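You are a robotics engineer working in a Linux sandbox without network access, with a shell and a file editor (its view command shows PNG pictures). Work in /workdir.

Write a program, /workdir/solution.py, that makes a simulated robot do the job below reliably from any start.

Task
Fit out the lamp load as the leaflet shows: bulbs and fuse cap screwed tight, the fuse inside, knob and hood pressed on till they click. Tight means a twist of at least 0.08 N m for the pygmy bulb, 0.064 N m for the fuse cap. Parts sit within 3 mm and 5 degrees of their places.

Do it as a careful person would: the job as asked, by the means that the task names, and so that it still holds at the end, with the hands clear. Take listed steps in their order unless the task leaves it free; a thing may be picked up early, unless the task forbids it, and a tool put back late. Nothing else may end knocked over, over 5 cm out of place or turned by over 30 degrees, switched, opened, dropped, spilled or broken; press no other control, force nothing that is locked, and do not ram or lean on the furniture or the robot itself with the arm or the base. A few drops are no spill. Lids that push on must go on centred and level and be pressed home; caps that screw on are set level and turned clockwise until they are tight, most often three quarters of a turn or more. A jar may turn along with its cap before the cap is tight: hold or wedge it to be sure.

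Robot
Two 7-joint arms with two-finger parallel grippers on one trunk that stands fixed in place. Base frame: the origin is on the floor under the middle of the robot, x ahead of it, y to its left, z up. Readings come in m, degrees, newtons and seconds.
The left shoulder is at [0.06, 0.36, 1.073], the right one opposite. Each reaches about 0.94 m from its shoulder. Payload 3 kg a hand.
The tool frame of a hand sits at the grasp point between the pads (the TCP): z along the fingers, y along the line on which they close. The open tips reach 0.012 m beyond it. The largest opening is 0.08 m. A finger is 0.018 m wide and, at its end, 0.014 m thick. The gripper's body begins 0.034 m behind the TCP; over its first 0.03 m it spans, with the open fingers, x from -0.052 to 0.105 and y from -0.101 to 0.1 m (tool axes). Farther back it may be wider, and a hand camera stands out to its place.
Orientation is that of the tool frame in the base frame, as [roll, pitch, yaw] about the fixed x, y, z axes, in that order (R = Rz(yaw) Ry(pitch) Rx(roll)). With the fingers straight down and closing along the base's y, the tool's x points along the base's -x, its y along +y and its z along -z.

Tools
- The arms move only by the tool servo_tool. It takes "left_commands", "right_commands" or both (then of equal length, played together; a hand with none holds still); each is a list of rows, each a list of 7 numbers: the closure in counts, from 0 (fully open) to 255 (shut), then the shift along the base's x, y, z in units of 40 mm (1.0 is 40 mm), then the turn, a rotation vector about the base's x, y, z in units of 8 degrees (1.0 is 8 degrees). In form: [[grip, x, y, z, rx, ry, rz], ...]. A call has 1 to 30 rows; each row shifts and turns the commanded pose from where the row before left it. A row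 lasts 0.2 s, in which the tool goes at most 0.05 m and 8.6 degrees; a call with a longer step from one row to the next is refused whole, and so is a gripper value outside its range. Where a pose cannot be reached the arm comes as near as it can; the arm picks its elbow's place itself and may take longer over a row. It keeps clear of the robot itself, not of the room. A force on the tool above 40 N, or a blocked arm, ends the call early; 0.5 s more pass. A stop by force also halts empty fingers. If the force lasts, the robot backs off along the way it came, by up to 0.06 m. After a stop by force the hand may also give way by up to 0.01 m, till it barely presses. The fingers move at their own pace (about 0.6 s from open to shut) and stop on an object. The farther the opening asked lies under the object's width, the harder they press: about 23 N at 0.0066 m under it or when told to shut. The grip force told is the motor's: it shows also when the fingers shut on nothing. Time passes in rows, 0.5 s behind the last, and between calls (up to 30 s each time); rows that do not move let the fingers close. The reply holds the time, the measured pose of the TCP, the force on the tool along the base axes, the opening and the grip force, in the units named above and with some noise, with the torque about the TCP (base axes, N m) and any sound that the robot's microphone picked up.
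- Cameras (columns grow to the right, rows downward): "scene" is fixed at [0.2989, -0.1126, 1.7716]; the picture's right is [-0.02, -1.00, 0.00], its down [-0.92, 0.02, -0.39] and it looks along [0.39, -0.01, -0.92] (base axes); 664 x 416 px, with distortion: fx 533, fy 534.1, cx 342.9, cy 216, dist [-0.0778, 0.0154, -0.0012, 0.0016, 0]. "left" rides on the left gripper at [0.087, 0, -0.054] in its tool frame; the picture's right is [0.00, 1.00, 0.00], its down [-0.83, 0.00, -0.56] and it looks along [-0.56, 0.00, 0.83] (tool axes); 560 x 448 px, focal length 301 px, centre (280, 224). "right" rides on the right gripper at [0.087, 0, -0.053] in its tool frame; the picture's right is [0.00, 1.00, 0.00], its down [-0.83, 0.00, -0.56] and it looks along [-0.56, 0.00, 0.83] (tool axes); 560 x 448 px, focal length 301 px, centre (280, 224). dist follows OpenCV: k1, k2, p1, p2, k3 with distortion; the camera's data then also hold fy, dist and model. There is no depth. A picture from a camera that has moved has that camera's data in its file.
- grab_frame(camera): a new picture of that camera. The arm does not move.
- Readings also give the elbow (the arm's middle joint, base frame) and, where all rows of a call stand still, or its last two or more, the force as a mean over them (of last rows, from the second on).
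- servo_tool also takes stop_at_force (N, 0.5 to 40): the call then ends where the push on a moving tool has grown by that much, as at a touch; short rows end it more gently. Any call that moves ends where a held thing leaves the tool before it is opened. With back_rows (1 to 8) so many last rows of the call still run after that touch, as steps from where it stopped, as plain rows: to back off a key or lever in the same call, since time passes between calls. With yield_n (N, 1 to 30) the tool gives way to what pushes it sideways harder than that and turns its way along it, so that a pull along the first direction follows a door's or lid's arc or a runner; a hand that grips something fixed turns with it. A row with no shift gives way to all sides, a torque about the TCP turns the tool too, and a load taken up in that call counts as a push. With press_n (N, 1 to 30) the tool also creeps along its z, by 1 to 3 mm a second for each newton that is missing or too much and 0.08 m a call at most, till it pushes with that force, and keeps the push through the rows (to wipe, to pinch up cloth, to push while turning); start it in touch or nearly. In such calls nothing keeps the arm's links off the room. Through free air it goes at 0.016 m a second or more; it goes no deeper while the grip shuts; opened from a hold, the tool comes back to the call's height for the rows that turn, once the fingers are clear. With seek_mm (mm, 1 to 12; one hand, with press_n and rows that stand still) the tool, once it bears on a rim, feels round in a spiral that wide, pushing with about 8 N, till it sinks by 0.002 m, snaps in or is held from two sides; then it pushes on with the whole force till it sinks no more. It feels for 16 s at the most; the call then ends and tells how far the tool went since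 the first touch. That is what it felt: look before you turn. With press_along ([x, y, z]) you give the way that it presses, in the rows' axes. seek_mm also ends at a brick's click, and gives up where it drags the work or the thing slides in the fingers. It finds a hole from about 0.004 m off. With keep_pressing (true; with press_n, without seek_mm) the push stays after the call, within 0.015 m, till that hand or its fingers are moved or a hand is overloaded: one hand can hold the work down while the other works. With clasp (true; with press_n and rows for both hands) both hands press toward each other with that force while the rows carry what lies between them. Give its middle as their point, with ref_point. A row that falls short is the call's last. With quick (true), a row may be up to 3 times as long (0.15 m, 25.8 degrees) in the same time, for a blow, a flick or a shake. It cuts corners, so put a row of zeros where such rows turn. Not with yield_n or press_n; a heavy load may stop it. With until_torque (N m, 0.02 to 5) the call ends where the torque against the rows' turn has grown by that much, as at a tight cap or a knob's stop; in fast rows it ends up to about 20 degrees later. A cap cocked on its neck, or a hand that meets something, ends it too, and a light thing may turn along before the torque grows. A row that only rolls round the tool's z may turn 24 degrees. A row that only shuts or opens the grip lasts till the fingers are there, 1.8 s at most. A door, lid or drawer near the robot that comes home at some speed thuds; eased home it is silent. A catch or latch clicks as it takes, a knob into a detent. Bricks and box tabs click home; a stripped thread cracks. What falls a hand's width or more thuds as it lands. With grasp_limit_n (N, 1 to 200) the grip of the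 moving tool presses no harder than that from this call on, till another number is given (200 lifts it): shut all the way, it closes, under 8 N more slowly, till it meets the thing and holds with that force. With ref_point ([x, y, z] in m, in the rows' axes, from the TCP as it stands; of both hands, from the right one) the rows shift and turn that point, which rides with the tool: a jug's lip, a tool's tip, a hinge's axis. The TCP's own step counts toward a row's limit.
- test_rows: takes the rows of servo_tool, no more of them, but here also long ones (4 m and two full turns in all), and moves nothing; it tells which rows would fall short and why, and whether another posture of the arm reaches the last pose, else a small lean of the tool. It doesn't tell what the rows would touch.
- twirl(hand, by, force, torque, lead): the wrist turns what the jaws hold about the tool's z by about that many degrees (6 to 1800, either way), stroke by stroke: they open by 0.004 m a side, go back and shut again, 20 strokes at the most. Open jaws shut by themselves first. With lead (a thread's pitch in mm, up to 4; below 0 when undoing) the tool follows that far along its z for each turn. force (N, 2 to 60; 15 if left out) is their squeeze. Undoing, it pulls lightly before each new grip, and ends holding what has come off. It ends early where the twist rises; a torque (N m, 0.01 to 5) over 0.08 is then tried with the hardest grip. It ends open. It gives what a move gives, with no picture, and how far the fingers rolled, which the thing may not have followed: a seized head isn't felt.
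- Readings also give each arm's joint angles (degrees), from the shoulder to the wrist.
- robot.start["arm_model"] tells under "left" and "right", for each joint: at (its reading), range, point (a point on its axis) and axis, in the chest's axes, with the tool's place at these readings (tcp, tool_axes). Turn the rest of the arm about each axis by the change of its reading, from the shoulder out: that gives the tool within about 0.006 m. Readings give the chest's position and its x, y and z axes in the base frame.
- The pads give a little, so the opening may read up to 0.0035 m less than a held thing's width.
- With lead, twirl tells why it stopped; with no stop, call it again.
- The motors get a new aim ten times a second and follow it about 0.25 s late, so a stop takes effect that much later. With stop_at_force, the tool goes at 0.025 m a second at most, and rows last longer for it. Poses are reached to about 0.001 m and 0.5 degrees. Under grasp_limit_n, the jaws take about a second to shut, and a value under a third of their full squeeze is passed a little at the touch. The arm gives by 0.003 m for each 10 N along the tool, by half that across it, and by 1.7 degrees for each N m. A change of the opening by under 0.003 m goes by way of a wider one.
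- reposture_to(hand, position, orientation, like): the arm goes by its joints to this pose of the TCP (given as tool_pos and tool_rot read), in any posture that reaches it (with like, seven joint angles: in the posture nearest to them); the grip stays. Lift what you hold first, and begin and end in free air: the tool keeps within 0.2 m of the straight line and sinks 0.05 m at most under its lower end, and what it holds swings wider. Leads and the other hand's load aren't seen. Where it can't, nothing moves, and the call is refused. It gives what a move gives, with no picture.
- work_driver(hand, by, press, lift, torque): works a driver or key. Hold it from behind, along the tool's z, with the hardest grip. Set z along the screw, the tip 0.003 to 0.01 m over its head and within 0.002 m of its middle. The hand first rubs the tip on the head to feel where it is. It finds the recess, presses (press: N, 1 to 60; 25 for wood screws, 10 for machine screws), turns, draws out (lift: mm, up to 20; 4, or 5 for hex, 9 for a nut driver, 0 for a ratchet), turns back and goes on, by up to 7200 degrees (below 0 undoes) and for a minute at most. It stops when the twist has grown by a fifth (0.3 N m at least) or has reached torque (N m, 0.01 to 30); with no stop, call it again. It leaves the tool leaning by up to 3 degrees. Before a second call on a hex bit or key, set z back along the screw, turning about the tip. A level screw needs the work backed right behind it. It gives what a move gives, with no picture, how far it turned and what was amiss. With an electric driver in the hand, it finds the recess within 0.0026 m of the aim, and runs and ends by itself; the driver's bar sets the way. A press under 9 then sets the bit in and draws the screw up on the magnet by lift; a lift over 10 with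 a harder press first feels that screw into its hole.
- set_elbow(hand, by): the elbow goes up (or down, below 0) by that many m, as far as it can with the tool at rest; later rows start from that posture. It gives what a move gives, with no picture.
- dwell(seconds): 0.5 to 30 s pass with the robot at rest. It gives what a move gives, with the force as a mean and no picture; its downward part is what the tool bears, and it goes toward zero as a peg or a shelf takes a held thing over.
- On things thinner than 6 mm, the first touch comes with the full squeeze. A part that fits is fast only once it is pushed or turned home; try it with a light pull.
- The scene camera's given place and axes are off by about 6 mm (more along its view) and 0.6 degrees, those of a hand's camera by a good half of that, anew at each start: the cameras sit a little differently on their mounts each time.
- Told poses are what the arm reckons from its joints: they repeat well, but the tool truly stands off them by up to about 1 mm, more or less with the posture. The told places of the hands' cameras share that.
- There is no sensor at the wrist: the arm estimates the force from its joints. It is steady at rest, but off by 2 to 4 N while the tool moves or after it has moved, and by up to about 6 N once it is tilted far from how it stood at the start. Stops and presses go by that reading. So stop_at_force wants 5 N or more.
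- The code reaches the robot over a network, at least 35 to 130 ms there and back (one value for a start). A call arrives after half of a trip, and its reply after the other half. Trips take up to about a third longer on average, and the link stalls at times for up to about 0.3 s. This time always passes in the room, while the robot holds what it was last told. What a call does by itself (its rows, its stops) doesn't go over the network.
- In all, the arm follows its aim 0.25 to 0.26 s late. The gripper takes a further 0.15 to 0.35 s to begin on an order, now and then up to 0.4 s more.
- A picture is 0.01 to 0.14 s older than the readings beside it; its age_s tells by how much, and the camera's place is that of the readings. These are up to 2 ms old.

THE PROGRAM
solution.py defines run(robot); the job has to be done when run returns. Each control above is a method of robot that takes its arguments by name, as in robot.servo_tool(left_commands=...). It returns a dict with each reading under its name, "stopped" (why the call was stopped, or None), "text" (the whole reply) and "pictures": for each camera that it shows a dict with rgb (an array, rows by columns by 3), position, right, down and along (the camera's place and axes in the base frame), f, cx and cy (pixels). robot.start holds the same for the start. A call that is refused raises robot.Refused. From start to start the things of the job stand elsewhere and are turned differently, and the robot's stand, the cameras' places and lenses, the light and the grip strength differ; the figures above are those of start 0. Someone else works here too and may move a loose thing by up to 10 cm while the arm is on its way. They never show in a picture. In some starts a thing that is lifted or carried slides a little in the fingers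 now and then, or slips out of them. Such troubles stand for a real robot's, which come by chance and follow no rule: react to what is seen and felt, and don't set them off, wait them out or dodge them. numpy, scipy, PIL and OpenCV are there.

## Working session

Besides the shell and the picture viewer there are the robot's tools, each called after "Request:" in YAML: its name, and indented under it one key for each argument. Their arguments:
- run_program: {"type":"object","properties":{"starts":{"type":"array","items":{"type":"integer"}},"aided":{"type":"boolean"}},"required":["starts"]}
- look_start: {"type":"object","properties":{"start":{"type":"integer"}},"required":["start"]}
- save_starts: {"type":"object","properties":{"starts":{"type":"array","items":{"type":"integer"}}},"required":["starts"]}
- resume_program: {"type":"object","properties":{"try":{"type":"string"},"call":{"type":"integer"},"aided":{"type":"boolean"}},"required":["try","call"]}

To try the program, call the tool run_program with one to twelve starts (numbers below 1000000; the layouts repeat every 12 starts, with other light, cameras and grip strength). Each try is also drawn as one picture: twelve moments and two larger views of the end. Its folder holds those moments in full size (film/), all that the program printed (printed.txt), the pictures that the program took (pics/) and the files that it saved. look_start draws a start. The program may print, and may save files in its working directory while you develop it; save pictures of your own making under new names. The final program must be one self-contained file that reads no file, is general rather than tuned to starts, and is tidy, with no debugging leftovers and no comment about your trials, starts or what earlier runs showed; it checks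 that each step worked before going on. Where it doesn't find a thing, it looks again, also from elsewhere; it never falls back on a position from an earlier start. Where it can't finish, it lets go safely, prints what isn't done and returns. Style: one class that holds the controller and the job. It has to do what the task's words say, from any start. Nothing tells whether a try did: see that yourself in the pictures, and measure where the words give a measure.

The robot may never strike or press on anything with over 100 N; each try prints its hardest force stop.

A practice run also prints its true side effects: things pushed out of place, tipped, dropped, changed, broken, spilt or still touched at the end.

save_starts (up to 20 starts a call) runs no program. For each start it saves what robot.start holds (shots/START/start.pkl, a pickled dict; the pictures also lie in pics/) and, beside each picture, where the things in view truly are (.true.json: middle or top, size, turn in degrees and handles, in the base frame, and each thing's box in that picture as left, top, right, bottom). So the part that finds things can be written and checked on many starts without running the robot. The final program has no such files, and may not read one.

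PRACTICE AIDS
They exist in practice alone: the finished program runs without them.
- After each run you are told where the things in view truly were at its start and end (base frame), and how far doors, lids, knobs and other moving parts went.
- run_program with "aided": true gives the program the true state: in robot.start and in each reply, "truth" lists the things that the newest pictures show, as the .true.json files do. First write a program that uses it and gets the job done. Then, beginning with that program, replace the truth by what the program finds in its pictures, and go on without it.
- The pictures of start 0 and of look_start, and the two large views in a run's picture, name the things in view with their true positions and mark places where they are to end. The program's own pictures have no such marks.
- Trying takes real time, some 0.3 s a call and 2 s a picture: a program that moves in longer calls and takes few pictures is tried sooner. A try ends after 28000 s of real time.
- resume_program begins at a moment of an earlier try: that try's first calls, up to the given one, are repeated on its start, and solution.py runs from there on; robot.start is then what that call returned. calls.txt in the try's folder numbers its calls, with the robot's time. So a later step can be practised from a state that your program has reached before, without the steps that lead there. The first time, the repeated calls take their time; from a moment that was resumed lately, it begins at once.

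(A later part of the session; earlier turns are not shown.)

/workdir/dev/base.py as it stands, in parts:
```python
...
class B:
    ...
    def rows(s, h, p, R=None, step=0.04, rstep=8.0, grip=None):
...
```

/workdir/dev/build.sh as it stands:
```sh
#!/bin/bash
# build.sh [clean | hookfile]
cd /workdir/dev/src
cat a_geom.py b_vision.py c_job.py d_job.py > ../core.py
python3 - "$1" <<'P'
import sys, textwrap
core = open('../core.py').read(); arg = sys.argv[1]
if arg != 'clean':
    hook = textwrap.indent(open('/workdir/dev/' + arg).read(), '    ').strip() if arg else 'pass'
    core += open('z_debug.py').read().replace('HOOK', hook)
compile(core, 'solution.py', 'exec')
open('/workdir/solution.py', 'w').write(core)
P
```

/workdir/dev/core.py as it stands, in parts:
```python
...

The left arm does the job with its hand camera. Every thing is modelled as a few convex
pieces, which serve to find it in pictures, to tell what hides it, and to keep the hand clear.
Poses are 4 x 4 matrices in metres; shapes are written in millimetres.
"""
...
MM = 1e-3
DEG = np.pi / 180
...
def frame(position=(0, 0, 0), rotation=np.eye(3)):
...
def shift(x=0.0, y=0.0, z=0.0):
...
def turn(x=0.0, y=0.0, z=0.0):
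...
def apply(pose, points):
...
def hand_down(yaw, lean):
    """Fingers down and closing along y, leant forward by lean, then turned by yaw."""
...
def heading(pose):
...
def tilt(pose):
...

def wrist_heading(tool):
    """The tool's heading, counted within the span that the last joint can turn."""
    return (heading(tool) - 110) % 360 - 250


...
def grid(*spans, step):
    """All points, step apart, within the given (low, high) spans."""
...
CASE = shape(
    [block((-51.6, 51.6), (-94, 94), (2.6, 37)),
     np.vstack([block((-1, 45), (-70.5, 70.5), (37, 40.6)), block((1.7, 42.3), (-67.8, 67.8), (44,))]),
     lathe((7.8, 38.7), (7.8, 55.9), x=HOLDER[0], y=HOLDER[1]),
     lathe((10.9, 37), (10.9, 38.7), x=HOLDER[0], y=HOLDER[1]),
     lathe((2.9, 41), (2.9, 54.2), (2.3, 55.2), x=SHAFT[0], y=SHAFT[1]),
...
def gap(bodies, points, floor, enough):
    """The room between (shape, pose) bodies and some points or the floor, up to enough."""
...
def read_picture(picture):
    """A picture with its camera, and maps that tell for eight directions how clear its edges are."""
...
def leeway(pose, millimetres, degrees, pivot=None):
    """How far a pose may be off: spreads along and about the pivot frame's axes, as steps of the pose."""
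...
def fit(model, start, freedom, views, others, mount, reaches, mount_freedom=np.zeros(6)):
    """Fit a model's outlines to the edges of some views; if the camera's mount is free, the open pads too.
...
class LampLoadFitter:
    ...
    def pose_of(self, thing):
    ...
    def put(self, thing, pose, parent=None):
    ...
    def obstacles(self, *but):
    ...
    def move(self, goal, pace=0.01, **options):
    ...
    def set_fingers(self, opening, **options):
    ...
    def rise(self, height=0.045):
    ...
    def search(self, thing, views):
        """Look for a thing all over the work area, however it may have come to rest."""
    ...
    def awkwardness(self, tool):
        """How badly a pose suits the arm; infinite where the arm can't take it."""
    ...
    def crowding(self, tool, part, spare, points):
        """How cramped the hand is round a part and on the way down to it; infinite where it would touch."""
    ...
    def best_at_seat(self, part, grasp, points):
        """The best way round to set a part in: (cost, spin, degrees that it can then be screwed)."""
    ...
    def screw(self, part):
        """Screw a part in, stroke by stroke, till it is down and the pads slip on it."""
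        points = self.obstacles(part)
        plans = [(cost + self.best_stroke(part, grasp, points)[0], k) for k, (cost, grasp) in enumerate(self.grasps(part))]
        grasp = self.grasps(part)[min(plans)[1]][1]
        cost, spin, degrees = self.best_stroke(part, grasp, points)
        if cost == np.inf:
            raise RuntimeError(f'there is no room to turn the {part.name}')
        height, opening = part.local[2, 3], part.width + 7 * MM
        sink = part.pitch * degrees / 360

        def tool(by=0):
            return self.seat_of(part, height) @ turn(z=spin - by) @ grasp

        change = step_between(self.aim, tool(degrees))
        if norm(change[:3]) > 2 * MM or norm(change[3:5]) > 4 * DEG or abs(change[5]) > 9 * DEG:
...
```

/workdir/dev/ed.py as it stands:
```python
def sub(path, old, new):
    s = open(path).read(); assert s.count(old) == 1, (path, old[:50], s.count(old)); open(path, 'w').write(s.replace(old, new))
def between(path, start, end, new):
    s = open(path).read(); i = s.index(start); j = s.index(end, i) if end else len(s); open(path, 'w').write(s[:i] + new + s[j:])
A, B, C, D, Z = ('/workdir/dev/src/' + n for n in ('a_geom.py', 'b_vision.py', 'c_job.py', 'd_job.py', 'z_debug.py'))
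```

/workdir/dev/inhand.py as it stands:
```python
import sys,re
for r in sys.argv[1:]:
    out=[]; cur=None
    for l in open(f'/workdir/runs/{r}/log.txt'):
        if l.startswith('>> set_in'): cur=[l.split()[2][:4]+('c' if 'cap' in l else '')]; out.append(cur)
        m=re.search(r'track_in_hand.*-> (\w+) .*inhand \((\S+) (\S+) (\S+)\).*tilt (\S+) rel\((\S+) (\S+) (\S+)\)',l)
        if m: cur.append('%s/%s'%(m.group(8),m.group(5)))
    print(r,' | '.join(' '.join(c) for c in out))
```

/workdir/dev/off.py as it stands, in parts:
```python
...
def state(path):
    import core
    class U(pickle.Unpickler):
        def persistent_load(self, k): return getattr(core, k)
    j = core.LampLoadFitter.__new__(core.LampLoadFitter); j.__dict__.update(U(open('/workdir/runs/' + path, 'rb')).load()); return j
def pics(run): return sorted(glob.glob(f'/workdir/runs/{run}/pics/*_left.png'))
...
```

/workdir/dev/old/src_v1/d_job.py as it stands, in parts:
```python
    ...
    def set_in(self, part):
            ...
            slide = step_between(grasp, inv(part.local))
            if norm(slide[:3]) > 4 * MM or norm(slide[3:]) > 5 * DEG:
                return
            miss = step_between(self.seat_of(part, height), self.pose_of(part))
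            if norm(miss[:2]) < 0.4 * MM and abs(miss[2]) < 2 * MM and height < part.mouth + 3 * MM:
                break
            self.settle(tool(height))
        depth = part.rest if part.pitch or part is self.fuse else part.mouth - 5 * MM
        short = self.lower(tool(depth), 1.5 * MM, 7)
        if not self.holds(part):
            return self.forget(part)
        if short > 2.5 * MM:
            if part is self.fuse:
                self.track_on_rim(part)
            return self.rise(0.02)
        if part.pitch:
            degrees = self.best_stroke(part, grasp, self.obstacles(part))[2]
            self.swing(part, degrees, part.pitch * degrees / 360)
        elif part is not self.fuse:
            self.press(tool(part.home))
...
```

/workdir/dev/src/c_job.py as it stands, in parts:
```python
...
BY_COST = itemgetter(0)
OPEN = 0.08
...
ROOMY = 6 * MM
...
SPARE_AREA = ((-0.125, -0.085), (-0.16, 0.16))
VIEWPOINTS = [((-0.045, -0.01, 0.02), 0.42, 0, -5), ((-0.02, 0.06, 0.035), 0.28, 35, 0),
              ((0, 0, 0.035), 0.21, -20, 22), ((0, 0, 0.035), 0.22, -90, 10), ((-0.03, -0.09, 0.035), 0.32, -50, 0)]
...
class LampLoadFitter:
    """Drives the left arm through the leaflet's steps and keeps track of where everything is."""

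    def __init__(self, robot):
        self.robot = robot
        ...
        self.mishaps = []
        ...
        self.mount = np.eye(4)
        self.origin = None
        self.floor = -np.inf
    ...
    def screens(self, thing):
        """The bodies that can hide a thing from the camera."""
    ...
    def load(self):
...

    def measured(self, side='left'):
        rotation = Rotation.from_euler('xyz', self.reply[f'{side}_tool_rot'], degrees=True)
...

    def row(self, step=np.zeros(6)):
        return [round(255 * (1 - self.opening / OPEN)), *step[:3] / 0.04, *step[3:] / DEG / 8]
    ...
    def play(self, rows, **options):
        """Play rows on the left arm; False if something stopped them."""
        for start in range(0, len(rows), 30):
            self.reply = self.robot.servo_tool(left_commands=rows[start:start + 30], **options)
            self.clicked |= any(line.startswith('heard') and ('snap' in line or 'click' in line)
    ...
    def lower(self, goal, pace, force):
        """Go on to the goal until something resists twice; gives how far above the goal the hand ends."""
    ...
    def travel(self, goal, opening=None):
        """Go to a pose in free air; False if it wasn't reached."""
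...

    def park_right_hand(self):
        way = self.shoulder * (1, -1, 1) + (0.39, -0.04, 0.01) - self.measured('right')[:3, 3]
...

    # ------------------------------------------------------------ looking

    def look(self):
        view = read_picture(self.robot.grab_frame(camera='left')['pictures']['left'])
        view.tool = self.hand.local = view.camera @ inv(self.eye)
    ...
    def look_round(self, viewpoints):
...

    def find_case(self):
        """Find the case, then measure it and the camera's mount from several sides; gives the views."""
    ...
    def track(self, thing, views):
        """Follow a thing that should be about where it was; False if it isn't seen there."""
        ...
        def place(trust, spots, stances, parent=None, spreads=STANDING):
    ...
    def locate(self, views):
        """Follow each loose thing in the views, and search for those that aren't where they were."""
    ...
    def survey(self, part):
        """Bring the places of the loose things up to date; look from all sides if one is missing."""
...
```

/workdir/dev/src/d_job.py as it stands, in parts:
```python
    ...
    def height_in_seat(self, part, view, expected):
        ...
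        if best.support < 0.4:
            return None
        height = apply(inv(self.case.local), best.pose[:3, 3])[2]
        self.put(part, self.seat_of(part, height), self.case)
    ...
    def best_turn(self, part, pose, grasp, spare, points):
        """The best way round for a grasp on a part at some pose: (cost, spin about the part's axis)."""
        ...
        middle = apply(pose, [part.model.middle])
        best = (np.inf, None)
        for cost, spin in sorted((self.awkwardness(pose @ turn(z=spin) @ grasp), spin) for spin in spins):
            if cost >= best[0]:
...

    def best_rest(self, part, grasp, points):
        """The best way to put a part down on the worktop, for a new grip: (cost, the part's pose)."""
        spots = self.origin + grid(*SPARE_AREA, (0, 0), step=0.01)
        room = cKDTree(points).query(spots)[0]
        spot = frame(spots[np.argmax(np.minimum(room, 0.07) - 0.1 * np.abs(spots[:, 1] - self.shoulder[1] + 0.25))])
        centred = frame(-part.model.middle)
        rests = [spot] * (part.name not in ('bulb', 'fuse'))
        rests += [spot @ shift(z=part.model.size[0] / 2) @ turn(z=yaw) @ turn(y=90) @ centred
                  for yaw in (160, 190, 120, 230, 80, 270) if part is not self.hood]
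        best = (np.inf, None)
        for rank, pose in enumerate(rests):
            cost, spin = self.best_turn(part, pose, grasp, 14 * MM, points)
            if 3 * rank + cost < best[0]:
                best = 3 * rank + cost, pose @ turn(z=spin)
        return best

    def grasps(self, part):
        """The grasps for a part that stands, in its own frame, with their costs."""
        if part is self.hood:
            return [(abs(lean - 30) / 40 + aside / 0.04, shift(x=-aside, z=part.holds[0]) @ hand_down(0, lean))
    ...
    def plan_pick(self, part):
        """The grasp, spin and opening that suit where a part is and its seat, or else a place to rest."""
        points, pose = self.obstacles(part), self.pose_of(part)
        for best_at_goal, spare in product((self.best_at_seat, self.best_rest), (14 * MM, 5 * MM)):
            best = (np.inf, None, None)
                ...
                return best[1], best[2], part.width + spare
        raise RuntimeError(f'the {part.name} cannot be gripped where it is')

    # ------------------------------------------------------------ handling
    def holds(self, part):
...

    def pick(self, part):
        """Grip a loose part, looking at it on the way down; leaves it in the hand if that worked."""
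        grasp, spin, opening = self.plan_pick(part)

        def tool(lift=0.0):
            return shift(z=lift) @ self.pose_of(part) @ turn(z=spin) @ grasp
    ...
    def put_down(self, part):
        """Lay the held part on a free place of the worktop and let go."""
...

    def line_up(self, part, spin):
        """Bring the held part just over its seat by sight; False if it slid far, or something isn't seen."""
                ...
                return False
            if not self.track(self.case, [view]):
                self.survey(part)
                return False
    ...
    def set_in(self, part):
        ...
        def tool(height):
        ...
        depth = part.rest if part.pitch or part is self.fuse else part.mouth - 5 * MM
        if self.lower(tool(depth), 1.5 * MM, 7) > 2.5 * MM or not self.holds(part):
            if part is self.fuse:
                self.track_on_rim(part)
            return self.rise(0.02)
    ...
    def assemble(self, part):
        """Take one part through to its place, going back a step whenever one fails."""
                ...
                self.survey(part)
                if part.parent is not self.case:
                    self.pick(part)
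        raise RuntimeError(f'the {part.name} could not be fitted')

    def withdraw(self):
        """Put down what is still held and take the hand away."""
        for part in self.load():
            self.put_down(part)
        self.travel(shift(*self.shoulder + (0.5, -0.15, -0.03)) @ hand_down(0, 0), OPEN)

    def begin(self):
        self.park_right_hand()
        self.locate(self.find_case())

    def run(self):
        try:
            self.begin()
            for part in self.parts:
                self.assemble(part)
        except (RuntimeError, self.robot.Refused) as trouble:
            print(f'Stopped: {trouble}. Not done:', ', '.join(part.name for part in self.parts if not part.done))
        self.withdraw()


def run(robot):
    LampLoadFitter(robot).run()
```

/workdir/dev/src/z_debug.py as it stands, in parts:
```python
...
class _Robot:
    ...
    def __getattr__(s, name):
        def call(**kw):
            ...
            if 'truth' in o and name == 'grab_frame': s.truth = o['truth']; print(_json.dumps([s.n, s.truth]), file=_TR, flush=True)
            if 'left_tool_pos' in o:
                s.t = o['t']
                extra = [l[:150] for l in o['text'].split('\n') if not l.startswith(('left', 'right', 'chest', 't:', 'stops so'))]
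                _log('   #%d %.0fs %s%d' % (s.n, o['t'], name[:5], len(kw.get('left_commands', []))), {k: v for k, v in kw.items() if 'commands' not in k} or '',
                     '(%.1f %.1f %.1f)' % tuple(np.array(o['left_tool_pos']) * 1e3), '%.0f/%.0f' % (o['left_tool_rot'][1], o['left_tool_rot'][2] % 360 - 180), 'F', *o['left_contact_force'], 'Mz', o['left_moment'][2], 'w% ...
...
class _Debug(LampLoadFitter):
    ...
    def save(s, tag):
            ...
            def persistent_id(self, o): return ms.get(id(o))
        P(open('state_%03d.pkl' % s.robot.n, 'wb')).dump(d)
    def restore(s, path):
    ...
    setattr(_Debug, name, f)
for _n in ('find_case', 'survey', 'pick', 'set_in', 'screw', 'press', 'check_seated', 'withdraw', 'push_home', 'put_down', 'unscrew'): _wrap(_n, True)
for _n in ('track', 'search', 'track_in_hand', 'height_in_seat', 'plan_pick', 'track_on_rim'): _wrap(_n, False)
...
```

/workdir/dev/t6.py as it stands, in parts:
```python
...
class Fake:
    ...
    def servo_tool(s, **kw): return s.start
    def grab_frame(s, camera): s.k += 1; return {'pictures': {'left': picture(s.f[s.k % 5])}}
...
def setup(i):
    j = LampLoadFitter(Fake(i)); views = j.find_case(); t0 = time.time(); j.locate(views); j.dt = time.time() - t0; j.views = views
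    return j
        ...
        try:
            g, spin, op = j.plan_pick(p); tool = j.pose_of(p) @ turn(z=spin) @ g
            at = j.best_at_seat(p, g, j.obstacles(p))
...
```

View /workdir/pics/h.png

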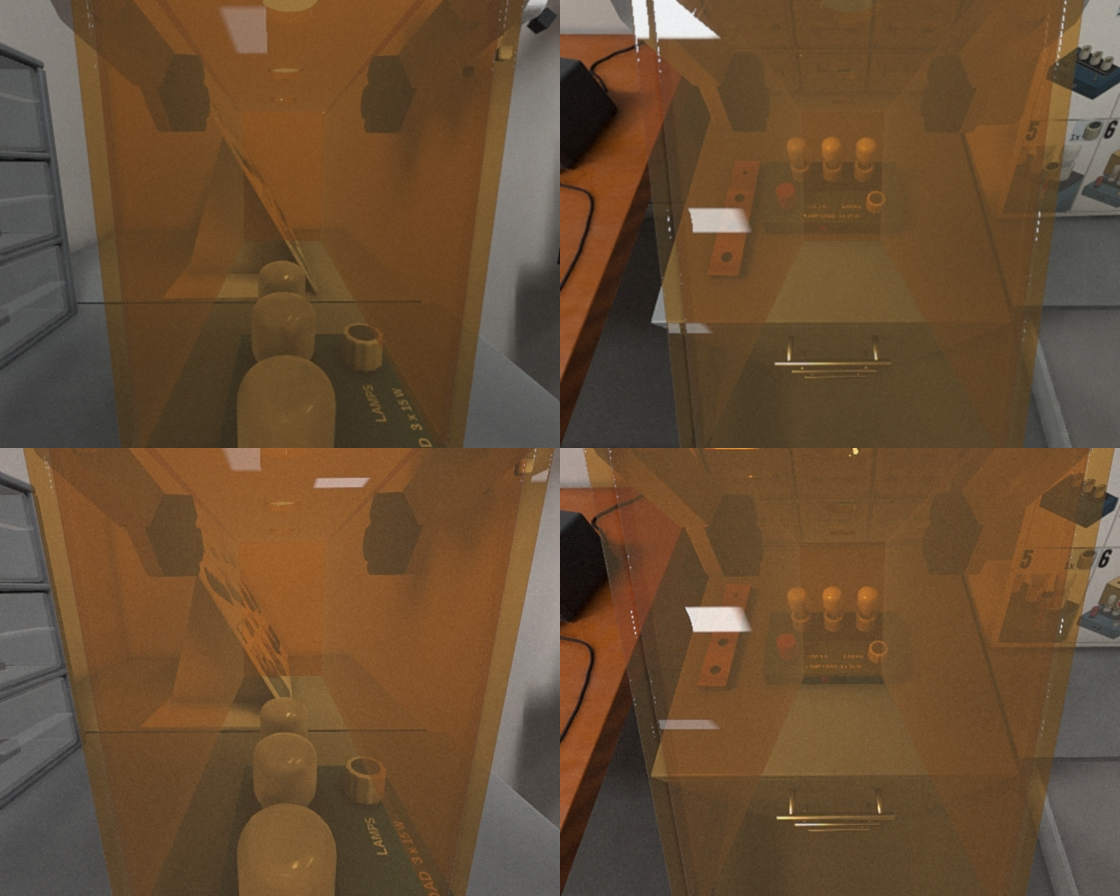

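```bash
cd /workdir/dev; python3 inhand.py 026_start{33,34,35,36,37,38,39,40,41,42,43,44} | cut -c1-330 | sed 's/hood \(-[0-9./]* \)\{5,\}.*/hood .../'; awk '/>> set_in fuse #/{f=1} /check_seated fuse/{f=0} f' ../runs/026_start39/log.txt | cut -c1-190
```

```text
026_start33 bulb -17.3/1 -17.7/1 -17.7/1 -17.5/1 | bulb -18.6/0 -19.2/0 -18.6/0 -19.6/0 | bulb -17.3/0 -16.9/0 | fuse -15.1/1 -14.3/1 -14.5/0 -15.4/0 | fusec -11.6/1 -11.5/1 -11.9/1 -12.1/1 | knob -11.4/0 -11.0/0 -10.7/0 -10.9/0 | hood -30.1/0 -30.1/0 -30.0/0 -29.9/0
026_start34 bulb -16.4/0 -16.5/0 | bulb -16.8/0 -16.2/0 -16.5/0 | bulb -16.4/0 -16.0/0 | fuse -13.8/1 -14.1/0 -14.0/0 -14.2/0 | fusec -10.1/0 -10.2/1 -9.7/1 | knob -7.9/1 -8.1/1 | hood -28.6/0 -28.4/0 -28.8/0
026_start35 bulb -15.4/0 -16.1/1 | bulb -16.8/0 -16.0/0 -16.5/0 | bulb -16.4/1 -16.4/0 | fuse -14.7/0 -14.0/0 -14.4/0 -14.4/0 | fusec -10.1/0 -10.1/1 -9.7/1 -9.8/1 | knob -8.9/0 -8.9/0 -9.2/0 | hood -29.8/0 | hood -29.8/0 | hood -30.0/0 | hood -29.7/0 | hood -30.0/1 | hood -30.3/1 | hood -29.8/0 | hood -29.9/0 | hood -30.2/0 | h
026_start36 bulb -17.1/0 -17.6/0 -16.8/0 | bulb -17.3/0 -18.2/0 -18.1/0 -18.3/0 | bulb -17.2/1 -17.6/1 -17.1/1 -17.1/1 | fuse -14.4/0 -14.9/0 -15.5/0 -15.2/0 | fusec -10.3/0 -10.6/1 -10.0/1 -10.1/1 | knob -10.9/0 -11.2/0 -11.1/0 -11.0/0 | hood -29.3/0 -29.8/0 -30.0/0 -30.0/0
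026_start37 bulb -17.6/0 -17.3/0 -17.1/0 | bulb -17.1/0 -17.2/0 -17.7/0 -17.5/0 | bulb -18.2/0 -18.4/0 -18.8/0 -18.7/0 | fuse -15.4/0 -15.4/0 -15.5/0 | fusec -12.6/1 -12.2/1 -12.8/1 -12.8/1 | knob -10.3/1 -9.9/0 -9.7/0 -10.4/0 | hood -29.0/0 -28.9/0 -29.5/0 -29.8/0
026_start38 bulb -18.0/0 -17.4/0 -17.9/0 -17.0/0 | bulb -17.6/0 -17.8/0 -17.9/0 | bulb -17.8/0 -18.3/0 -17.8/0 -17.7/0 | fuse -16.1/1 -16.2/1 -16.1/1 -16.2/1 | fusec -10.8/0 -11.7/0 -11.0/1 | knob -10.0/0 -9.4/0 -9.8/0 -9.8/0 | hood -29.2/0 -29.5/0 -28.9/0 -29.7/0
026_start39 bulb -16.6/0 -16.3/0 -16.0/0 -15.6/1 | bulb -15.4/0 -16.1/0 -16.0/0 -16.2/0 | bulb -16.2/0 -16.6/1 -16.6/1 -16.6/1 | fuse -14.2/1 -14.4/1 -13.9/1 -14.8/1 -14.4/2 | fuse -14.2/2 -13.9/3 -14.5/3 -14.6/3 | fusec -9.4/0 -9.9/0 -10.0/1 -9.8/1 | knob -8.4/0 -9.0/0 -8.8/0 -8.9/0 | hood -28.4/0 | hood -28.5/0 | hood -28.4/0 
026_start40 bulb -16.7/0 -16.5/0 -17.2/0 -17.4/0 | bulb -16.9/0 -16.4/0 | bulb -17.3/0 -17.0/0 -17.1/0 | fuse -14.8/0 -14.2/0 -14.6/0 -14.3/0 | fusec -9.4/0 -9.8/1 -10.2/1 -10.2/1 | knob -9.5/0 -9.9/0 -9.6/0 | hood -29.4/0 -28.6/0 -28.7/0 -29.4/0
026_start41 bulb -15.7/0 -16.3/0 | bulb -16.2/0 -16.5/0 -16.1/0 -16.2/0 | bulb -16.1/0 -16.0/0 -16.5/0 | fuse -14.4/0 -14.8/0 | fusec -9.7/0 -9.9/1 -10.0/1 | knob -9.1/0 -9.3/0 | hood -28.5/0 | hood -28.4/0 | hood -29.1/0 | hood -28.6/0 | hood -29.2/0 | hood -28.9/0 | hood -28.9/0 | hood -28.8/0 | hood -29.1/0 | hood -29.1/0 | h
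026_start42 bulb -16.2/0 -16.4/0 -16.6/0 -16.7/0 | bulb -16.0/1 -16.2/1 -16.5/1 -16.4/1 | bulb -16.2/0 -16.5/0 -16.0/0 -16.0/1 | fuse -13.5/0 -13.7/0 | fusec -9.4/1 -10.2/0 -9.5/0 | knob -9.6/0 -9.5/0 -9.2/0 -9.1/0 | hood -29.0/0 -28.3/0 -29.2/0 -28.9/0
026_start43 bulb -17.4/0 -17.8/0 | bulb -16.9/0 -17.0/0 -17.9/0 -17.0/0 | bulb -18.2/1 -18.0/1 -17.7/1 -17.8/1 | fuse -15.6/1 -14.8/0 | fusec -11.0/0 -10.4/1 -10.4/1 -10.5/1 | knob -10.3/0 -9.7/0 | hood -30.0/0 -29.7/1 -29.8/0 -29.4/0
026_start44 bulb -15.7/0 -15.8/0 | bulb -16.0/0 -16.6/0 -15.9/0 -16.1/0 | bulb -16.7/0 -16.3/0 -15.9/0 -16.0/0 | fuse -14.0/0 -14.2/0 -14.8/0 | fusec -9.8/0 -9.2/1 -9.1/1 -9.9/1 | knob -9.3/0 -9.7/0 | hood -28.0/0 -28.6/0 -28.2/0 -28.9/0
>> set_in fuse #99 176s wall 291
   #100 181s servo20  (766.9 117.9 838.5) 30/-20 F 0.4 0.4 0.9 Mz 0.19 w5.9 11.8 off 0.3 0.2 0.1|-0.0 0.1 -0.2 
   #101 grab_frame
 track_in_hand fuse -> True 0.91/58 0.91/58 (766.7 118.1 807.0) h-20.1 t0.1 inhand (15.6 0.1 27.0) h0.0 t150.1 err(1.7 0.2 -1.3) true yaw -95.0 tilt 1 rel(-1.8 -0.3 -14.2) 
 track case -> True 0.73/603 0.73/603 (794.6 60.6 739.4) h0.4 t0.2  err(-0.3 0.6 1.2) true yaw -90.0 tilt 0 
   #102 182s servo3  (766.0 118.8 830.8) 30/-20 F -0.4 -0.2 2.3 Mz 0.14 w5.9 11.6 off 0.4 0.4 0.1|-0.2 -0.1 0.0 
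   #103 183s servo2  (766.0 118.9 830.8) 30/-20 F 0.1 0.6 1.7 Mz 0.03 w5.9 11.7 off 0.4 0.5 0.1|-0.2 -0.1 0.0 
   #104 184s servo2  (765.5 118.1 830.8) 29/-20 F 1.0 1.8 1.8 Mz -0.04 w5.9 11.4 off -0.0 -0.4 0.2|0.2 0.3 0.0 
   #105 grab_frame
 track_in_hand fuse -> True 0.89/58 0.89/58 (765.0 118.1 799.2) h-19.5 t0.5 inhand (15.6 0.0 27.1) h0.1 t150.1 err(1.1 0.0 -1.1) true yaw -95.0 tilt 1 rel(-1.4 -0.2 -14.4) 
 track case -> True 0.72/566 0.72/566 (794.6 60.6 739.4) h0.3 t0.2  err(-0.3 0.6 1.2) true yaw -90.0 tilt 0 
   #106 185s servo2  (765.4 118.1 829.5) 29/-20 F 0.7 0.3 1.3 Mz -0.05 w5.9 12.0 off -0.3 -0.6 0.3|0.4 0.2 -0.3 
   #107 186s servo2  (765.6 118.7 829.3) 30/-20 F 1.5 0.6 1.1 Mz 0.03 w5.9 12.0 off -0.1 -0.1 0.1|-0.1 0.2 0.0 
   #108 grab_frame
 track_in_hand fuse -> True 0.87/58 0.87/58 (765.0 118.3 797.7) h-19.7 t0.3 inhand (15.7 0.1 27.0) h0.1 t150.1 err(1.1 -0.7 -1.6) true yaw -95.0 tilt 1 rel(-1.4 0.5 -13.9) 
 track case -> True 0.69/554 0.69/554 (794.6 60.2 739.3) h0.4 t0.1  err(-0.3 0.2 1.1) true yaw -90.0 tilt 0 
   #109 188s servo2  (765.7 118.7 829.3) 30/-20 F 1.2 0.2 1.2 Mz 0.05 w5.9 11.5 off 0.1 0.5 0.2|-0.1 0.2 -0.1 
   #110 188s servo2  (765.7 118.7 829.3) 30/-20 F 0.8 0.5 0.9 Mz 0.08 w5.9 11.9 off 0.0 0.6 0.2|-0.1 0.2 -0.1 
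   #111 189s servo2  (765.7 117.8 829.1) 30/-19 F 0.9 2.1 -2.0 Mz -0.14 w5.9 11.7 off 0.1 -0.3 0.1|-0.1 0.2 -0.0 
   #112 grab_frame
 track_in_hand fuse -> True 0.87/58 0.87/59 (765.4 117.7 797.5) h-19.7 t0.2 inhand (15.7 0.0 27.0) h0.2 t150.2 err(1.5 -0.3 -0.8) true yaw -95.0 tilt 1 rel(-1.8 0.1 -14.8) 
 track case -> True 0.68/553 0.68/553 (794.8 60.1 739.4) h0.5 t0.1  err(-0.1 0.0 1.2) true yaw -90.0 tilt 0 
   #113 191s servo9 {'stop_at_force': 7} (766.1 117.4 825.0) 30/-19 F 0.6 -0.2 0.7 Mz -0.05 w5.9 11.9 off 0.4 -0.6 9.3|-0.2 -0.3 -0.2 ["stopped in row 6 (left hand): the force on the tool ch
   #114 193s servo7 {'stop_at_force': 7} (766.3 117.8 818.7) 30/-19 F 1.8 0.5 1.6 Mz 0.04 w5.9 11.9 off 0.6 -0.2 2.9|0.2 -0.3 0.2 ["stopped in row 7 (left hand): the force on the tool change
   #115 grab_frame
 track_in_hand fuse -> True 0.75/30 0.76/30 (765.9 118.0 787.1) h-19.2 t0.2 inhand (15.7 0.2 27.1) h0.1 t150.2 err(0.9 0.0 -1.2) true yaw -94.0 tilt 2 rel(-1.0 -0.1 -14.4) 
 track case -> True 0.70/505 0.70/505 (794.4 60.7 739.6) h0.7 t0.2  err(-0.6 0.7 1.4) true yaw -90.0 tilt 0 
 track_on_rim fuse -> None 0.70/505 0.70/505 0.42/139 (765.9 118.0 787.1) h-19.2 t0.2 inhand (15.7 0.2 27.1) h0.1 t150.2 err(0.9 0.0 -1.2) true yaw -94.0 tilt 2 rel(-1.0 -0.1 -14.4) cpu 1.6
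   #116 195s servo3  (764.8 117.8 839.5) 30/-19 F -0.9 0.4 -0.8 Mz 0.15 w5.9 11.5 off -1.5 0.0 0.8|0.3 0.3 0.1 
>> set_in fuse #116 195s wall 318
   #117 197s servo7  (764.2 118.4 839.5) 29/-19 F -0.9 -0.6 1.4 Mz 0.23 w5.9 11.7 off -0.9 0.2 0.4|-0.1 0.4 0.1 
   #118 grab_frame
 track_in_hand fuse -> True 0.69/59 0.69/58 0.79/60 0.70/54 0.80/64 0.63/46 (763.6 118.5 808.0) h-19.2 t0.6 inhand (15.6 0.2 27.0) h0.2 t150.1 err(0.8 -0.5 -1.3) true yaw -94.0 tilt 2 rel(-1
 track case -> True 0.75/593 0.74/595 (794.4 60.6 739.5) h0.2 t0.2  err(-0.5 0.6 1.3) true yaw -90.0 tilt 0 
   #119 198s servo4  (764.5 118.8 831.2) 29/-20 F -0.5 0.7 1.2 Mz -0.07 w5.9 11.9 off -1.1 0.2 0.4|0.1 0.4 0.1 
   #120 199s servo2  (764.5 118.9 831.2) 29/-20 F -0.9 0.9 -0.2 Mz -0.04 w5.9 11.9 off -1.1 0.3 0.4|0.1 0.4 0.1 
   #121 200s servo2  (765.6 118.9 831.0) 30/-20 F 0.6 -0.6 -0.1 Mz 0.28 w5.9 11.8 off 0.1 0.3 0.2|-0.3 -0.0 -0.4 
   #122 grab_frame
 track_in_hand fuse -> True 0.70/58 0.64/59 0.71/55 0.72/55 0.71/54 0.69/55 (765.4 118.7 799.7) h-20.2 t0.3 inhand (15.5 0.3 27.0) h0.2 t150.1 err(0.4 -0.3 -1.6) true yaw -95.0 tilt 3 rel(-0
 track case -> True 0.73/568 0.73/568 (795.1 60.0 739.3) h0.2 t0.1  err(0.1 -0.0 1.1) true yaw -90.0 tilt 0 
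   #123 202s servo2  (766.5 118.3 829.4) 30/-20 F 0.6 1.5 1.8 Mz -0.18 w5.9 12.4 off 0.5 0.3 0.5|-0.2 0.1 -0.4 
   #124 202s servo2  (765.9 117.4 829.3) 30/-19 F 1.2 -0.6 1.4 Mz -0.09 w5.9 11.8 off -0.2 -0.6 0.3|-0.2 0.1 0.1 
   #125 204s servo2  (766.1 118.1 828.8) 30/-20 F -0.1 0.6 0.9 Mz -0.17 w5.9 11.4 off 0.0 0.1 -0.2|0.2 -0.3 0.2 
   #126 grab_frame
 track_in_hand fuse -> True 0.74/58 0.74/58 0.75/55 0.76/54 0.80/54 0.74/54 (766.1 118.3 797.4) h-19.7 t0.2 inhand (15.4 0.3 27.1) h0.2 t150.0 err(1.0 0.3 -0.9) true yaw -94.0 tilt 3 rel(-0.
 track case -> True 0.73/553 0.73/553 (794.3 60.5 739.4) h0.4 t0.1  err(-0.6 0.5 1.2) true yaw -90.0 tilt 0 
   #127 205s servo2  (764.7 118.1 829.0) 30/-20 F 0.9 -1.0 -0.5 Mz 0.02 w5.9 11.5 off -0.3 -0.3 -0.1|0.2 -0.3 -0.1 
   #128 grab_frame
 track_in_hand fuse -> True 0.71/58 0.71/58 0.73/55 0.67/59 0.72/55 0.73/54 (764.7 118.2 797.5) h-19.7 t0.3 inhand (15.4 0.2 27.1) h0.2 t150.0 err(0.7 0.1 -0.8) true yaw -94.0 tilt 3 rel(-0.
 track case -> True 0.69/551 0.69/551 (794.4 60.6 739.5) h0.6 t0.1  err(-0.6 0.5 1.3) true yaw -90.0 tilt 0 
   #129 207s servo9 {'stop_at_force': 7} (765.6 118.3 816.6) 30/-20 F 3.1 -1.5 3.8 Mz -0.11 w5.9 11.5 off 0.8 -0.2 0.8|0.2 -0.4 -0.3 
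   #130 209s servo1  (764.5 119.1 815.4) 30/-19 F 1.5 1.1 1.2 Mz 0.15 w15.0 0.0 off -0.3 0.6 -0.4|0.2 -0.4 0.2 
```

```bash
cd /workdir/dev; cat > t14.py <<'E'
# offline: which richer grasps would reach the lying parts of the drop runs?
import sys, time
from off import state
import core; from core import *
from t10 import job, fell, views
cases = [(state(f'025_start{s}/state_{n:03d}.pkl'), f'{s}/{n}') for s, n in ((29, 71), (30, 33), (30, 76), (30, 135), (31, 33), (31, 90), (32, 79))]
for j, tag in cases:
    part = next(p for p in j.parts if not p.done); P = j.pose_of(part); pts = j.obstacles(part); S = j.shoulder.copy()
    line = '%s %s (%.0f %.0f %.0f) h%.0f t%.0f: ' % (tag, part.name, *apply(P, part.model.middle) * 1e3, heading(P), tilt(P))
    for side, sh in (('L', S), ('R', S * (1, -1, 1))):
        j.shoulder = sh; ok = []
        for h, lean, spin, ov in product((0.73, 0.6), range(-160, 161, 10), (0, 180, 12, -12, 192, 168, 24, -24, 204, 156), (9, 6, 3, 0)):
            g = shift(z=h * part.model.size[2]) @ hand_down(0, lean) @ shift(z=(ov - 12) * MM); tool = P @ turn(z=spin) @ g
            if j.awkwardness(tool) < np.inf and j.crowding(tool, part, 5 * MM, pts) < np.inf: ok.append((h, lean, spin, ov))
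        line += ' %s %d' % (side, len(ok))
        if ok: line += ' leans %s spins %s ov %s h %s' % tuple(sorted({o[k] for o in ok}) for k in (1, 2, 3, 0))
    print(line, flush=True)
E
python3 t14.py
```

```text
29/71 fuse (901 220 759) h-0 t0:  L 41 leans [-50, -40, -30, 30] spins [-24, -12, 0, 12, 156, 168, 180, 192, 204] ov [0, 3, 6] h [0.6, 0.73] R 0
30/33 bulb (737 227 770) h-0 t0:  L 621 leans [-60, -50, -40, -30, -20, -10, 0, 10, 20, 30, 40] spins [-24, -12, 0, 12, 24, 156, 168, 180, 192, 204] ov [0, 3, 6, 9] h [0.6, 0.73] R 0
30/76 fuse (831 231 759) h-0 t0:  L 184 leans [-50, -40, -30, -20, -10, 0, 10, 20, 30] spins [-24, -12, 0, 12, 24, 156, 168, 180, 192, 204] ov [0, 3, 6, 9] h [0.6, 0.73] R 0
30/135 knob (688 23 748) h2 t0:  L 243 leans [-50, -40, -30, -20, -10, 0, 10, 20, 30] spins [-24, -12, 0, 12, 156, 168, 180, 192, 204] ov [0, 3, 6, 9] h [0.6, 0.73] R 118 leans [-50, -20, -10, 0, 10, 20, 30] spins [-24, -12, 0, 12, 204] ov [0, 3, 6, 9] h [0.6, 0.73]
31/33 bulb (738 218 771) h-0 t0:  L 616 leans [-60, -50, -40, -30, -20, -10, 0, 10, 20, 30, 40] spins [-24, -12, 0, 12, 24, 156, 168, 180, 192, 204] ov [0, 3, 6, 9] h [0.6, 0.73] R 0
31/90 fuse (829 195 759) h0 t0:  L 0 R 0
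32/79 bulb (760 216 770) h-0 t0:  L 540 leans [-60, -50, -40, -30, -20, -10, 0, 10, 20, 30, 40] spins [-24, -12, 0, 12, 24, 156, 168, 180, 192, 204] ov [0, 3, 6, 9] h [0.6, 0.73] R 0
```

```bash
cd /workdir/dev; sed -i 's/part = next(p for p in j.parts if not p.done); P/part = [p for p in j.parts if p.done][-1]; P/' t14.py; python3 t14.py
```

```text
29/71 bulb (905 108 751) h-173 t77:  L 0 R 0
30/33 bulb (687 139 752) h-67 t91:  L 0 R 0
30/76 bulb (784 175 751) h-150 t76:  L 0 R 0
30/135 fuse cap (728 96 751) h-95 t90:  L 0 R 0
31/33 bulb (661 72 753) h-68 t90:  L 0 R 0
31/90 bulb (813 209 766) h-78 t73:  L 11 leans [-140, -130, -120, 90, 100, 110] spins [12, 24, 168, 180, 192] ov [0, 3] h [0.6, 0.73] R 0
32/79 bulb (780 107 789) h-119 t82:  L 0 R 0
```

```bash
cd /workdir/dev; cat > /tmp/e5.py <<'E'
import sys, re; sys.path.insert(0, '/workdir/dev')
from ed import *
sub(A, """The left arm does the job with its hand camera. Every thing is modelled as a few convex
pieces, which serve to find it in pictures, to tell what hides it, and to keep the hand clear.
""", """The left arm does the job with its hand camera; the right one only fetches what lies beyond it.
Every thing is modelled as a few convex pieces, which serve to find it in pictures, to tell what
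hides it, and to keep the hand clear.
""")
sub(A, '''def wrist_heading(tool):''', '''def tool_pose(reply, side):
    return frame(reply[f'{side}_tool_pos'], Rotation.from_euler('xyz', reply[f'{side}_tool_rot'], degrees=True).as_matrix())


def wrist_heading(tool):''')
between(C, '''    """Drives the left arm''', "        self.origin = None", '''    """Drives the arms through the leaflet's steps and keeps track of where everything is."""

    def __init__(self, robot):
        self.robot = robot
        self.reply = start = robot.start
        self.arms = {side: Record(side=side, mount=np.eye(4),
                                  eye=inv(tool_pose(start, side)) @ read_picture(start['pictures'][side]).camera,
                                  shoulder=np.add(start['chest position'], start['arm_model'][side]['point'][0]))
                     for side in ('left', 'right')}
        self.arm = self.aim = None
        self.opening = OPEN
        self.clicked = False
        self.mishaps = []
''')
between(C, "    def measured(self", "    def row(self", '''    def use(self, side):
        self.arm = self.arms[side]
        self.aim = self.measured()

    def measured(self):
        return tool_pose(self.reply, self.arm.side)

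    def reading(self, name):
        return self.reply[f'{self.arm.side}_{name}']

''')
sub(C, '"""Play rows on the left arm; False', '"""Play rows on the working arm; False')
sub(C, "self.robot.servo_tool(left_commands=rows[start:start + 30], **options)", "self.robot.servo_tool(**{f'{self.arm.side}_commands': rows[start:start + 30]}, **options)")
between(C, "    def park_right_hand", "    # ------------------------------------------------------------ looking", '''    def park(self):
        self.travel(frame(self.arm.shoulder * (1, 1.1, 1) + (0.39, 0, 0.01)) @ hand_down(0, 0), OPEN)

''')
sub(C, "grab_frame(camera='left')['pictures']['left']", "grab_frame(camera=self.arm.side)['pictures'][self.arm.side]")
for P in (C, D):
    s = open(P).read()
    s = re.sub(r"self\.reply\['left_(\w+)'\]", r"self.reading('\1')", s)
    s = re.sub(r"self\.(mount|eye|shoulder)\b", r"self.arm.\1", s)
    open(P, 'w').write(s)
sub(C, """            best = fit(CASE, pose, leeway(pose, (10, 10, 10), (0.1, 0.1, 3)), views, [], self.arm.mount,
                       (20, 14, 10, 7, 5, 3, 2, 2), np.repeat([4 * MM, 0.6 * DEG], 3))
""", """            best = self.fit_mount(views, 10, 3)
""")
sub(C, "    def find_case(self):", '''    def fit_mount(self, views, millimetres, degrees):
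        """Fit the camera's mount to the open pads and to the case, whose pose is known that well."""
        freedom = leeway(self.case.local, [millimetres] * 3, (0.1, 0.1, degrees))
        return fit(CASE, self.case.local, freedom, views, self.screens(self.case), self.arm.mount,
                   (20, 14, 10, 7, 5, 3, 2, 2), np.repeat([4 * MM, 0.6 * DEG], 3))

    def find_case(self):''')

between(D, "    def best_rest(self", "    def grasps(self", '''    def best_rest(self, part, grasp, points):
        """The best way to put a part down on the worktop, for a new grip: (cost, the part's pose)."""
        spots = self.origin + grid(*SPARE_AREA, (0, 0), step=0.01)
        room = np.minimum(cKDTree(points).query(spots)[0], 0.07)
        spot = frame(spots[np.argmax(room - 0.1 * np.abs(spots[:, 1] - self.origin[1]))])
        lying = shift(z=part.model.size[0] / 2) @ turn(y=90) @ frame(-part.model.middle)
        if part is self.hood:
            rests = [spot @ turn(z=yaw) for yaw in (90, 120, 60)]
        else:
            rests = [spot] * (part is self.cap or part is self.knob)
            rests += [spot @ turn(z=yaw) @ lying for yaw in (160, 190, 120, 230, 80, 270)]
        best = (np.inf, None)
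        for rank, pose in enumerate(rests):
            if 3 * rank < best[0] and gap([(part.model, pose)], points, -np.inf, ROOMY) == ROOMY:
                cost, spin = self.best_turn(part, pose, grasp, 14 * MM, points)
                best = min(best, (3 * rank + cost, spin is not None and pose @ turn(z=spin)), key=BY_COST)
        return best

''')
sub(D, "        best = (np.inf, None)\n        for cost, spin in sorted(", "        best = (np.inf, 0)\n        for cost, spin in sorted(")
sub(D, "spin is not None and pose @ turn(z=spin)", "pose @ turn(z=spin)")
sub(D, '''"""The grasp, spin and opening that suit where a part is and its seat, or else a place to rest."""''',
       '''"""The grasp, spin and opening that suit where a part is and its seat, or else a place to rest; or None."""''')
sub(D, """        for best_at_goal, spare in product((self.best_at_seat, self.best_rest), (14 * MM, 5 * MM)):""",
"""        goals = (self.best_at_seat, self.best_rest) if self.arm.side == 'left' else (self.best_rest,)
        for best_at_goal, spare in product(goals, (14 * MM, 5 * MM)):""")
sub(D, """        raise RuntimeError(f'the {part.name} cannot be gripped where it is')
""", """        return None
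""")
sub(D, '''    def pick(self, part):
        """Grip a loose part, looking at it on the way down; leaves it in the hand if that worked."""
        grasp, spin, opening = self.plan_pick(part)

''', '''    def pick(self, part, grasp, spin, opening):
        """Grip a loose part, looking at it on the way down; leaves it in the hand if that worked."""
''')
sub(D, "    def line_up(self", '''    def fetch(self, part):
        """Have the right hand bring a part that the left one can't grip to a free place."""
        self.park()
        self.use('right')
        plan = self.plan_pick(part)
        if plan is None:
            raise RuntimeError(f'the {part.name} cannot be gripped where it is')
        self.arm.mount = self.fit_mount(self.look_round(VIEWPOINTS[:1]), 0.5, 0.1).mount
        self.pick(part, *plan)
        self.withdraw()
        self.use('left')

    def line_up(self''')
sub(D, """            if not self.track(self.case, [view]):
                self.survey(part)""", """            # The held hood fills the picture, and the case shows only faintly through it.
            if not self.track(self.case, [view]) and part is not self.hood:
                self.survey(part)""")
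sub(D, """        if self.lower(tool(depth), 1.5 * MM, 7) > 2.5 * MM or not self.holds(part):
            if part is self.fuse:
""", """        short = self.lower(tool(depth), 1.5 * MM, 7)
        if short > 2.5 * MM or not self.holds(part):
            if part is self.fuse and depth + short > part.mouth - 3 * MM:
""")
sub(D, """                if part.parent is not self.case:
                    self.pick(part)
""", """                if part.parent is not self.case:
                    self.take(part)
""")
sub(D, "    def line_up(self", '''    def take(self, part):
        plan = self.plan_pick(part)
        if plan:
            self.pick(part, *plan)
        else:
            self.fetch(part)

    def line_up(self''')
between(D, "    def withdraw(self", "def run(robot)", '''    def withdraw(self):
        """Put down what is still held and take the hand away."""
        for part in self.load():
            self.put_down(part)
        self.park()

    def begin(self):
        self.use('right')
        self.park()
        self.use('left')
        self.locate(self.find_case())

    def run(self):
        try:
            self.begin()
            for part in self.parts:
                self.assemble(part)
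        except (RuntimeError, self.robot.Refused) as trouble:
            print(f'Stopped: {trouble}. Not done:', ', '.join(part.name for part in self.parts if not part.done))
        self.withdraw()


''')
# debug wrapper
s = open(Z).read()
s = s.replace("            if 'left_tool_pos' in o:\n", "            sd = s.job.arm.side\n            if 'left_tool_pos' in o:\n")
s = re.sub(r"o\['left_(\w+)'\]", r"o[sd + '_\1']", s).replace("len(kw.get('left_commands', []))", "len(kw.get(sd + '_commands', []))").replace("name[:5], len", "name[:5] + 'R' * (sd == 'right'), len")
s = s.replace("'push_home', 'put_down', 'unscrew'", "'fetch', 'put_down', 'unscrew'")
s = s.replace("open('state_%03d.pkl' % s.robot.n, 'wb')", "open('state_%03d.pkl' % s.robot.n, 'wb')")
open(Z, 'w').write(s)
E
python3 /tmp/e5.py; ./build.sh; grep -n "def put_down" -A16 src/d_job.py; grep -n "left" src/c_job.py src/d_job.py | cut -c1-150
```

```text
188:    def put_down(self, part):
189-        """Lay the held part on a free place of the worktop and let go."""
190-        pose = self.best_rest(part, inv(part.local), self.obstacles(part))[1]
191-        if pose is None:
192-            raise RuntimeError(f'there is no place to put the {part.name} down')
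193-        tool = pose @ inv(part.local)
194-        if self.travel(shift(z=0.012) @ tool):
195-            self.lower(shift(z=-0.5 * MM) @ tool, 2 * MM, 7)
196-            self.set_fingers(part.width + 14 * MM)
197-            self.forget(part)
198-            self.rise()
199-        elif not self.holds(part):
200-            self.forget(part)
201-
202-    def fetch(self, part):
203-        """Have the right hand bring a part that the left one can't grip to a free place."""
204-        self.park()
src/c_job.py:47:                     for side in ('left', 'right')}
src/d_job.py:145:        goals = (self.best_at_seat, self.best_rest) if self.arm.side == 'left' else (self.best_rest,)
src/d_job.py:203:        """Have the right hand bring a part that the left one can't grip to a free place."""
src/d_job.py:212:        self.use('left')
src/d_job.py:363:        self.use('left')
```

```bash
cd /workdir/dev; cat > /tmp/e6.py <<'E'
import sys, re; sys.path.insert(0, '/workdir/dev')
from ed import *
between(D, "    def best_rest(self", "        lying = ", '''    def free_spot(self, points):
        spots = self.origin + grid(*SPARE_AREA, (0, 0), step=0.01)
        room = np.minimum(cKDTree(points).query(spots)[0], 0.07)
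        return frame(spots[np.argmax(room - 0.1 * np.abs(spots[:, 1] - self.origin[1]))])

    def best_rest(self, part, grasp, points):
        """The best way to put a part down on the worktop, for a new grip: (cost, the part's pose)."""
        spot = self.free_spot(points)
''')
between(D, "        pose = self.best_rest(part, inv", "        tool = pose @ inv(part.local)", '''        points = self.obstacles(part)
        pose = self.best_rest(part, inv(part.local), points)[1]
        if pose is None:
            pose = self.free_spot(points) @ frame(rotation=self.pose_of(part)[:3, :3])
            pose = shift(z=self.floor - apply(pose, part.model.corners)[:, 2].min()) @ pose
''')
between(D, "    def withdraw(self", "def run(robot)", '''    def withdraw(self):
        """Put down what is still held and take the hand away."""
        for _ in range(3):
            for part in self.load():
                self.put_down(part)
        self.park()

    def begin(self):
        self.use('right')
        self.park()
        self.use('left')
        self.locate(self.find_case())

    def run(self):
        try:
            try:
                self.begin()
                for part in self.parts:
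                    self.assemble(part)
            finally:
                self.withdraw()
        except (RuntimeError, self.robot.Refused) as trouble:
            print(f'Stopped: {trouble}. Not done:', ', '.join(part.name for part in self.parts if not part.done))


''')
s = open('/workdir/dev/off.py').read()
s = s.replace("load()); return j", """load())
    if 'arm' not in j.__dict__:
        j.arm = core.Record(side='left', eye=j.eye, mount=j.mount, shoulder=j.shoulder)
        j.arms = dict(left=j.arm, right=core.Record(side='right', eye=j.eye, mount=j.mount, shoulder=j.shoulder * (1, -1, 1)))
    return j""")
open('/workdir/dev/off.py', 'w').write(s)
E
python3 /tmp/e6.py; ./build.sh
cat > t12.py <<'E'
# offline: which arm can grip a moved hood?
import sys, time, re, collections
import core; from core import *
from off import state
rng = np.random.default_rng(1); tally = collections.Counter()
for run in sys.argv[1:]:
    log = open(f'/workdir/runs/{run}/log.txt').read(); n = int(re.search(r'>> pick hood #(\d+)', log).group(1))
    j = state(f'{run}/state_{n:03d}.pkl'); part = j.hood; P0 = part.local.copy(); pts0 = j.obstacles(part); tree = cKDTree(pts0[pts0[:, 2] < j.floor + 0.08][:, :2])
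    line = '%s hood %s leaflet %s: ' % (run[4:], (P0[:2, 3] * 1e3).round(), (j.leaflet.local[:2, 3] * 1e3).round())
    for rep in range(12):
        while True:
            a = rng.uniform(0, 2 * np.pi); r = rng.uniform(0.05, 0.1); P = shift(r * np.cos(a), r * np.sin(a)) @ P0
            pts = apply(P, part.model.skin); d = tree.query(pts[:, :2])[0].min()
            if d > 0.006 and pts[:, 0].min() > 0.605 and pts[:, 0].max() < 1.0: break
        part.local = P; res = 'none'
        for side in ('left', 'right'):
            j.arm = j.arms[side]; plan = j.plan_pick(part)
            if plan:
                g = plan[0]; res = side + ('-rest' if side == 'left' and j.best_at_seat(part, g, pts0)[0] == np.inf else '') + '-narrow' * (plan[2] < 0.06); break
        if res != 'left': line += '%s(%.0f %.0f h%.0f gap%.0f) ' % (res, *(P[:2, 3] * 1e3), (heading(P) + 90) % 180 - 90, d * 1e3)
        tally[res] += 1
    print(line, flush=True)
print(tally)
E
(python3 t12.py 026_start{33,34,35,36,37,38} > /tmp/a.txt & python3 t12.py 026_start{39,40,41,42,43,44} > /tmp/b.txt; wait; cat /tmp/a.txt /tmp/b.txt)
```

```text
start33 hood [782. -99.] leaflet [ 809. -179.]: 
start34 hood [820. -89.] leaflet [ 720. -173.]: none(873 -141 h-2 gap10) none(853 -144 h-2 gap6) none(876 -133 h-2 gap18) none(846 -136 h-2 gap14) none(847 -141 h-2 gap9) none(882 -91 h-2 gap28) 
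start35 hood [ 810. -100.] leaflet [ 768. -179.]: none(898 -116 h5 gap28) right-narrow(879 -116 h5 gap29) right(885 -93 h5 gap35) right(874 -112 h5 gap33) right(873 -101 h5 gap42) right(882 -88 h5 gap30) 
start36 hood [ 751. -106.] leaflet [ 804. -174.]: right(837 -132 h11 gap9) 
start37 hood [742. -94.] leaflet [ 805. -174.]: 
start38 hood [ 770. -112.] leaflet [ 804. -174.]: 
Counter({'left': 59, 'none': 7, 'right': 5, 'right-narrow': 1})
start39 hood [ 763. -102.] leaflet [ 778. -171.]: 
start40 hood [ 762. -106.] leaflet [ 810. -174.]: 
start41 hood [ 781. -108.] leaflet [ 804. -176.]: right(867 -133 h8 gap7) 
start42 hood [792. -94.] leaflet [ 804. -175.]: right(863 -109 h-12 gap25) 
start43 hood [810. -90.] leaflet [ 814. -172.]: right(903 -122 h-11 gap10) right(868 -99 h-11 gap26) right(896 -94 h-11 gap21) right(868 -89 h-11 gap16) right(896 -110 h-11 gap22) right(868 -83 h-11 gap9) 
start44 hood [737. -87.] leaflet [ 845. -171.]: 
Counter({'left': 64, 'right': 8})
```

```bash
cd /workdir/dev; cat > h_far.py <<'E'
job.begin(); job.resumed = True
for p in job.parts[:-1]: p.done = True
job.park(); job.use('right'); P0 = job.hood.local.copy()
for x in (0.90, 0.89, 0.88, 0.87):
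    job.hood.local = P = shift(x=x - P0[0, 3], y=-0.105 - P0[1, 3]) @ P0; plan = job.plan_pick(job.hood)
    if plan: break
job.hood.local = P0; g, spin, op = plan
T = P0 @ turn(z=spin) @ g
job.travel(shift(z=0.03) @ T, op); job.lower(T, 0.005, 8); job.set_fingers(0); job.put(job.hood, P0, job.hand)
job.move(shift(z=0.005) @ T); job.move(shift(z=0.005) @ P @ turn(z=spin) @ g); job.move(P @ turn(z=spin) @ g); job.set_fingers(op); job.put(job.hood, P); job.rise(); job.park()
job.put(job.hood, P0); job.use('left')
E
./build.sh h_far.py; sed -i 's/j.plan_pick(p); tool/j.plan_pick(p); tool/; s/j = LampLoadFitter(Fake(i)); views/j = LampLoadFitter(Fake(i)); j.use("left"); views/' t6.py; python3 t6.py 3 | cut -c1-300
```

```text
3 31.2s case 1.0; rack 0.5; hood 1.6; leaflet (778.3 -169.6 742.2) yaw -1.12  0.64; bulb 0.9; bulb 0.4; bulb 0.8; fuse 0.5; fuse cap 1.7; knob 1.4; 
   bulb L20 z44 x0 h-10 c0.0>((22), 96) c1.4 1.1s| bulb L20 z44 x0 h-10 c0.0>((30), 96) c1.3 1.7s| bulb L20 z44 x0 h-40 c0.0>((-38), 52) c2.5 1.0s| fuse L25 z31 x0 h-10 c0.8>(-30, 0) c0.3 0.3s|  cap L20 z24 x0 h-30 c0.0>((30), 96) c1.4 1.7s| knob L15 z19 x0 h-30 c0.2>(-10, 0) c0.1 1.2s| hood L30 z70
```

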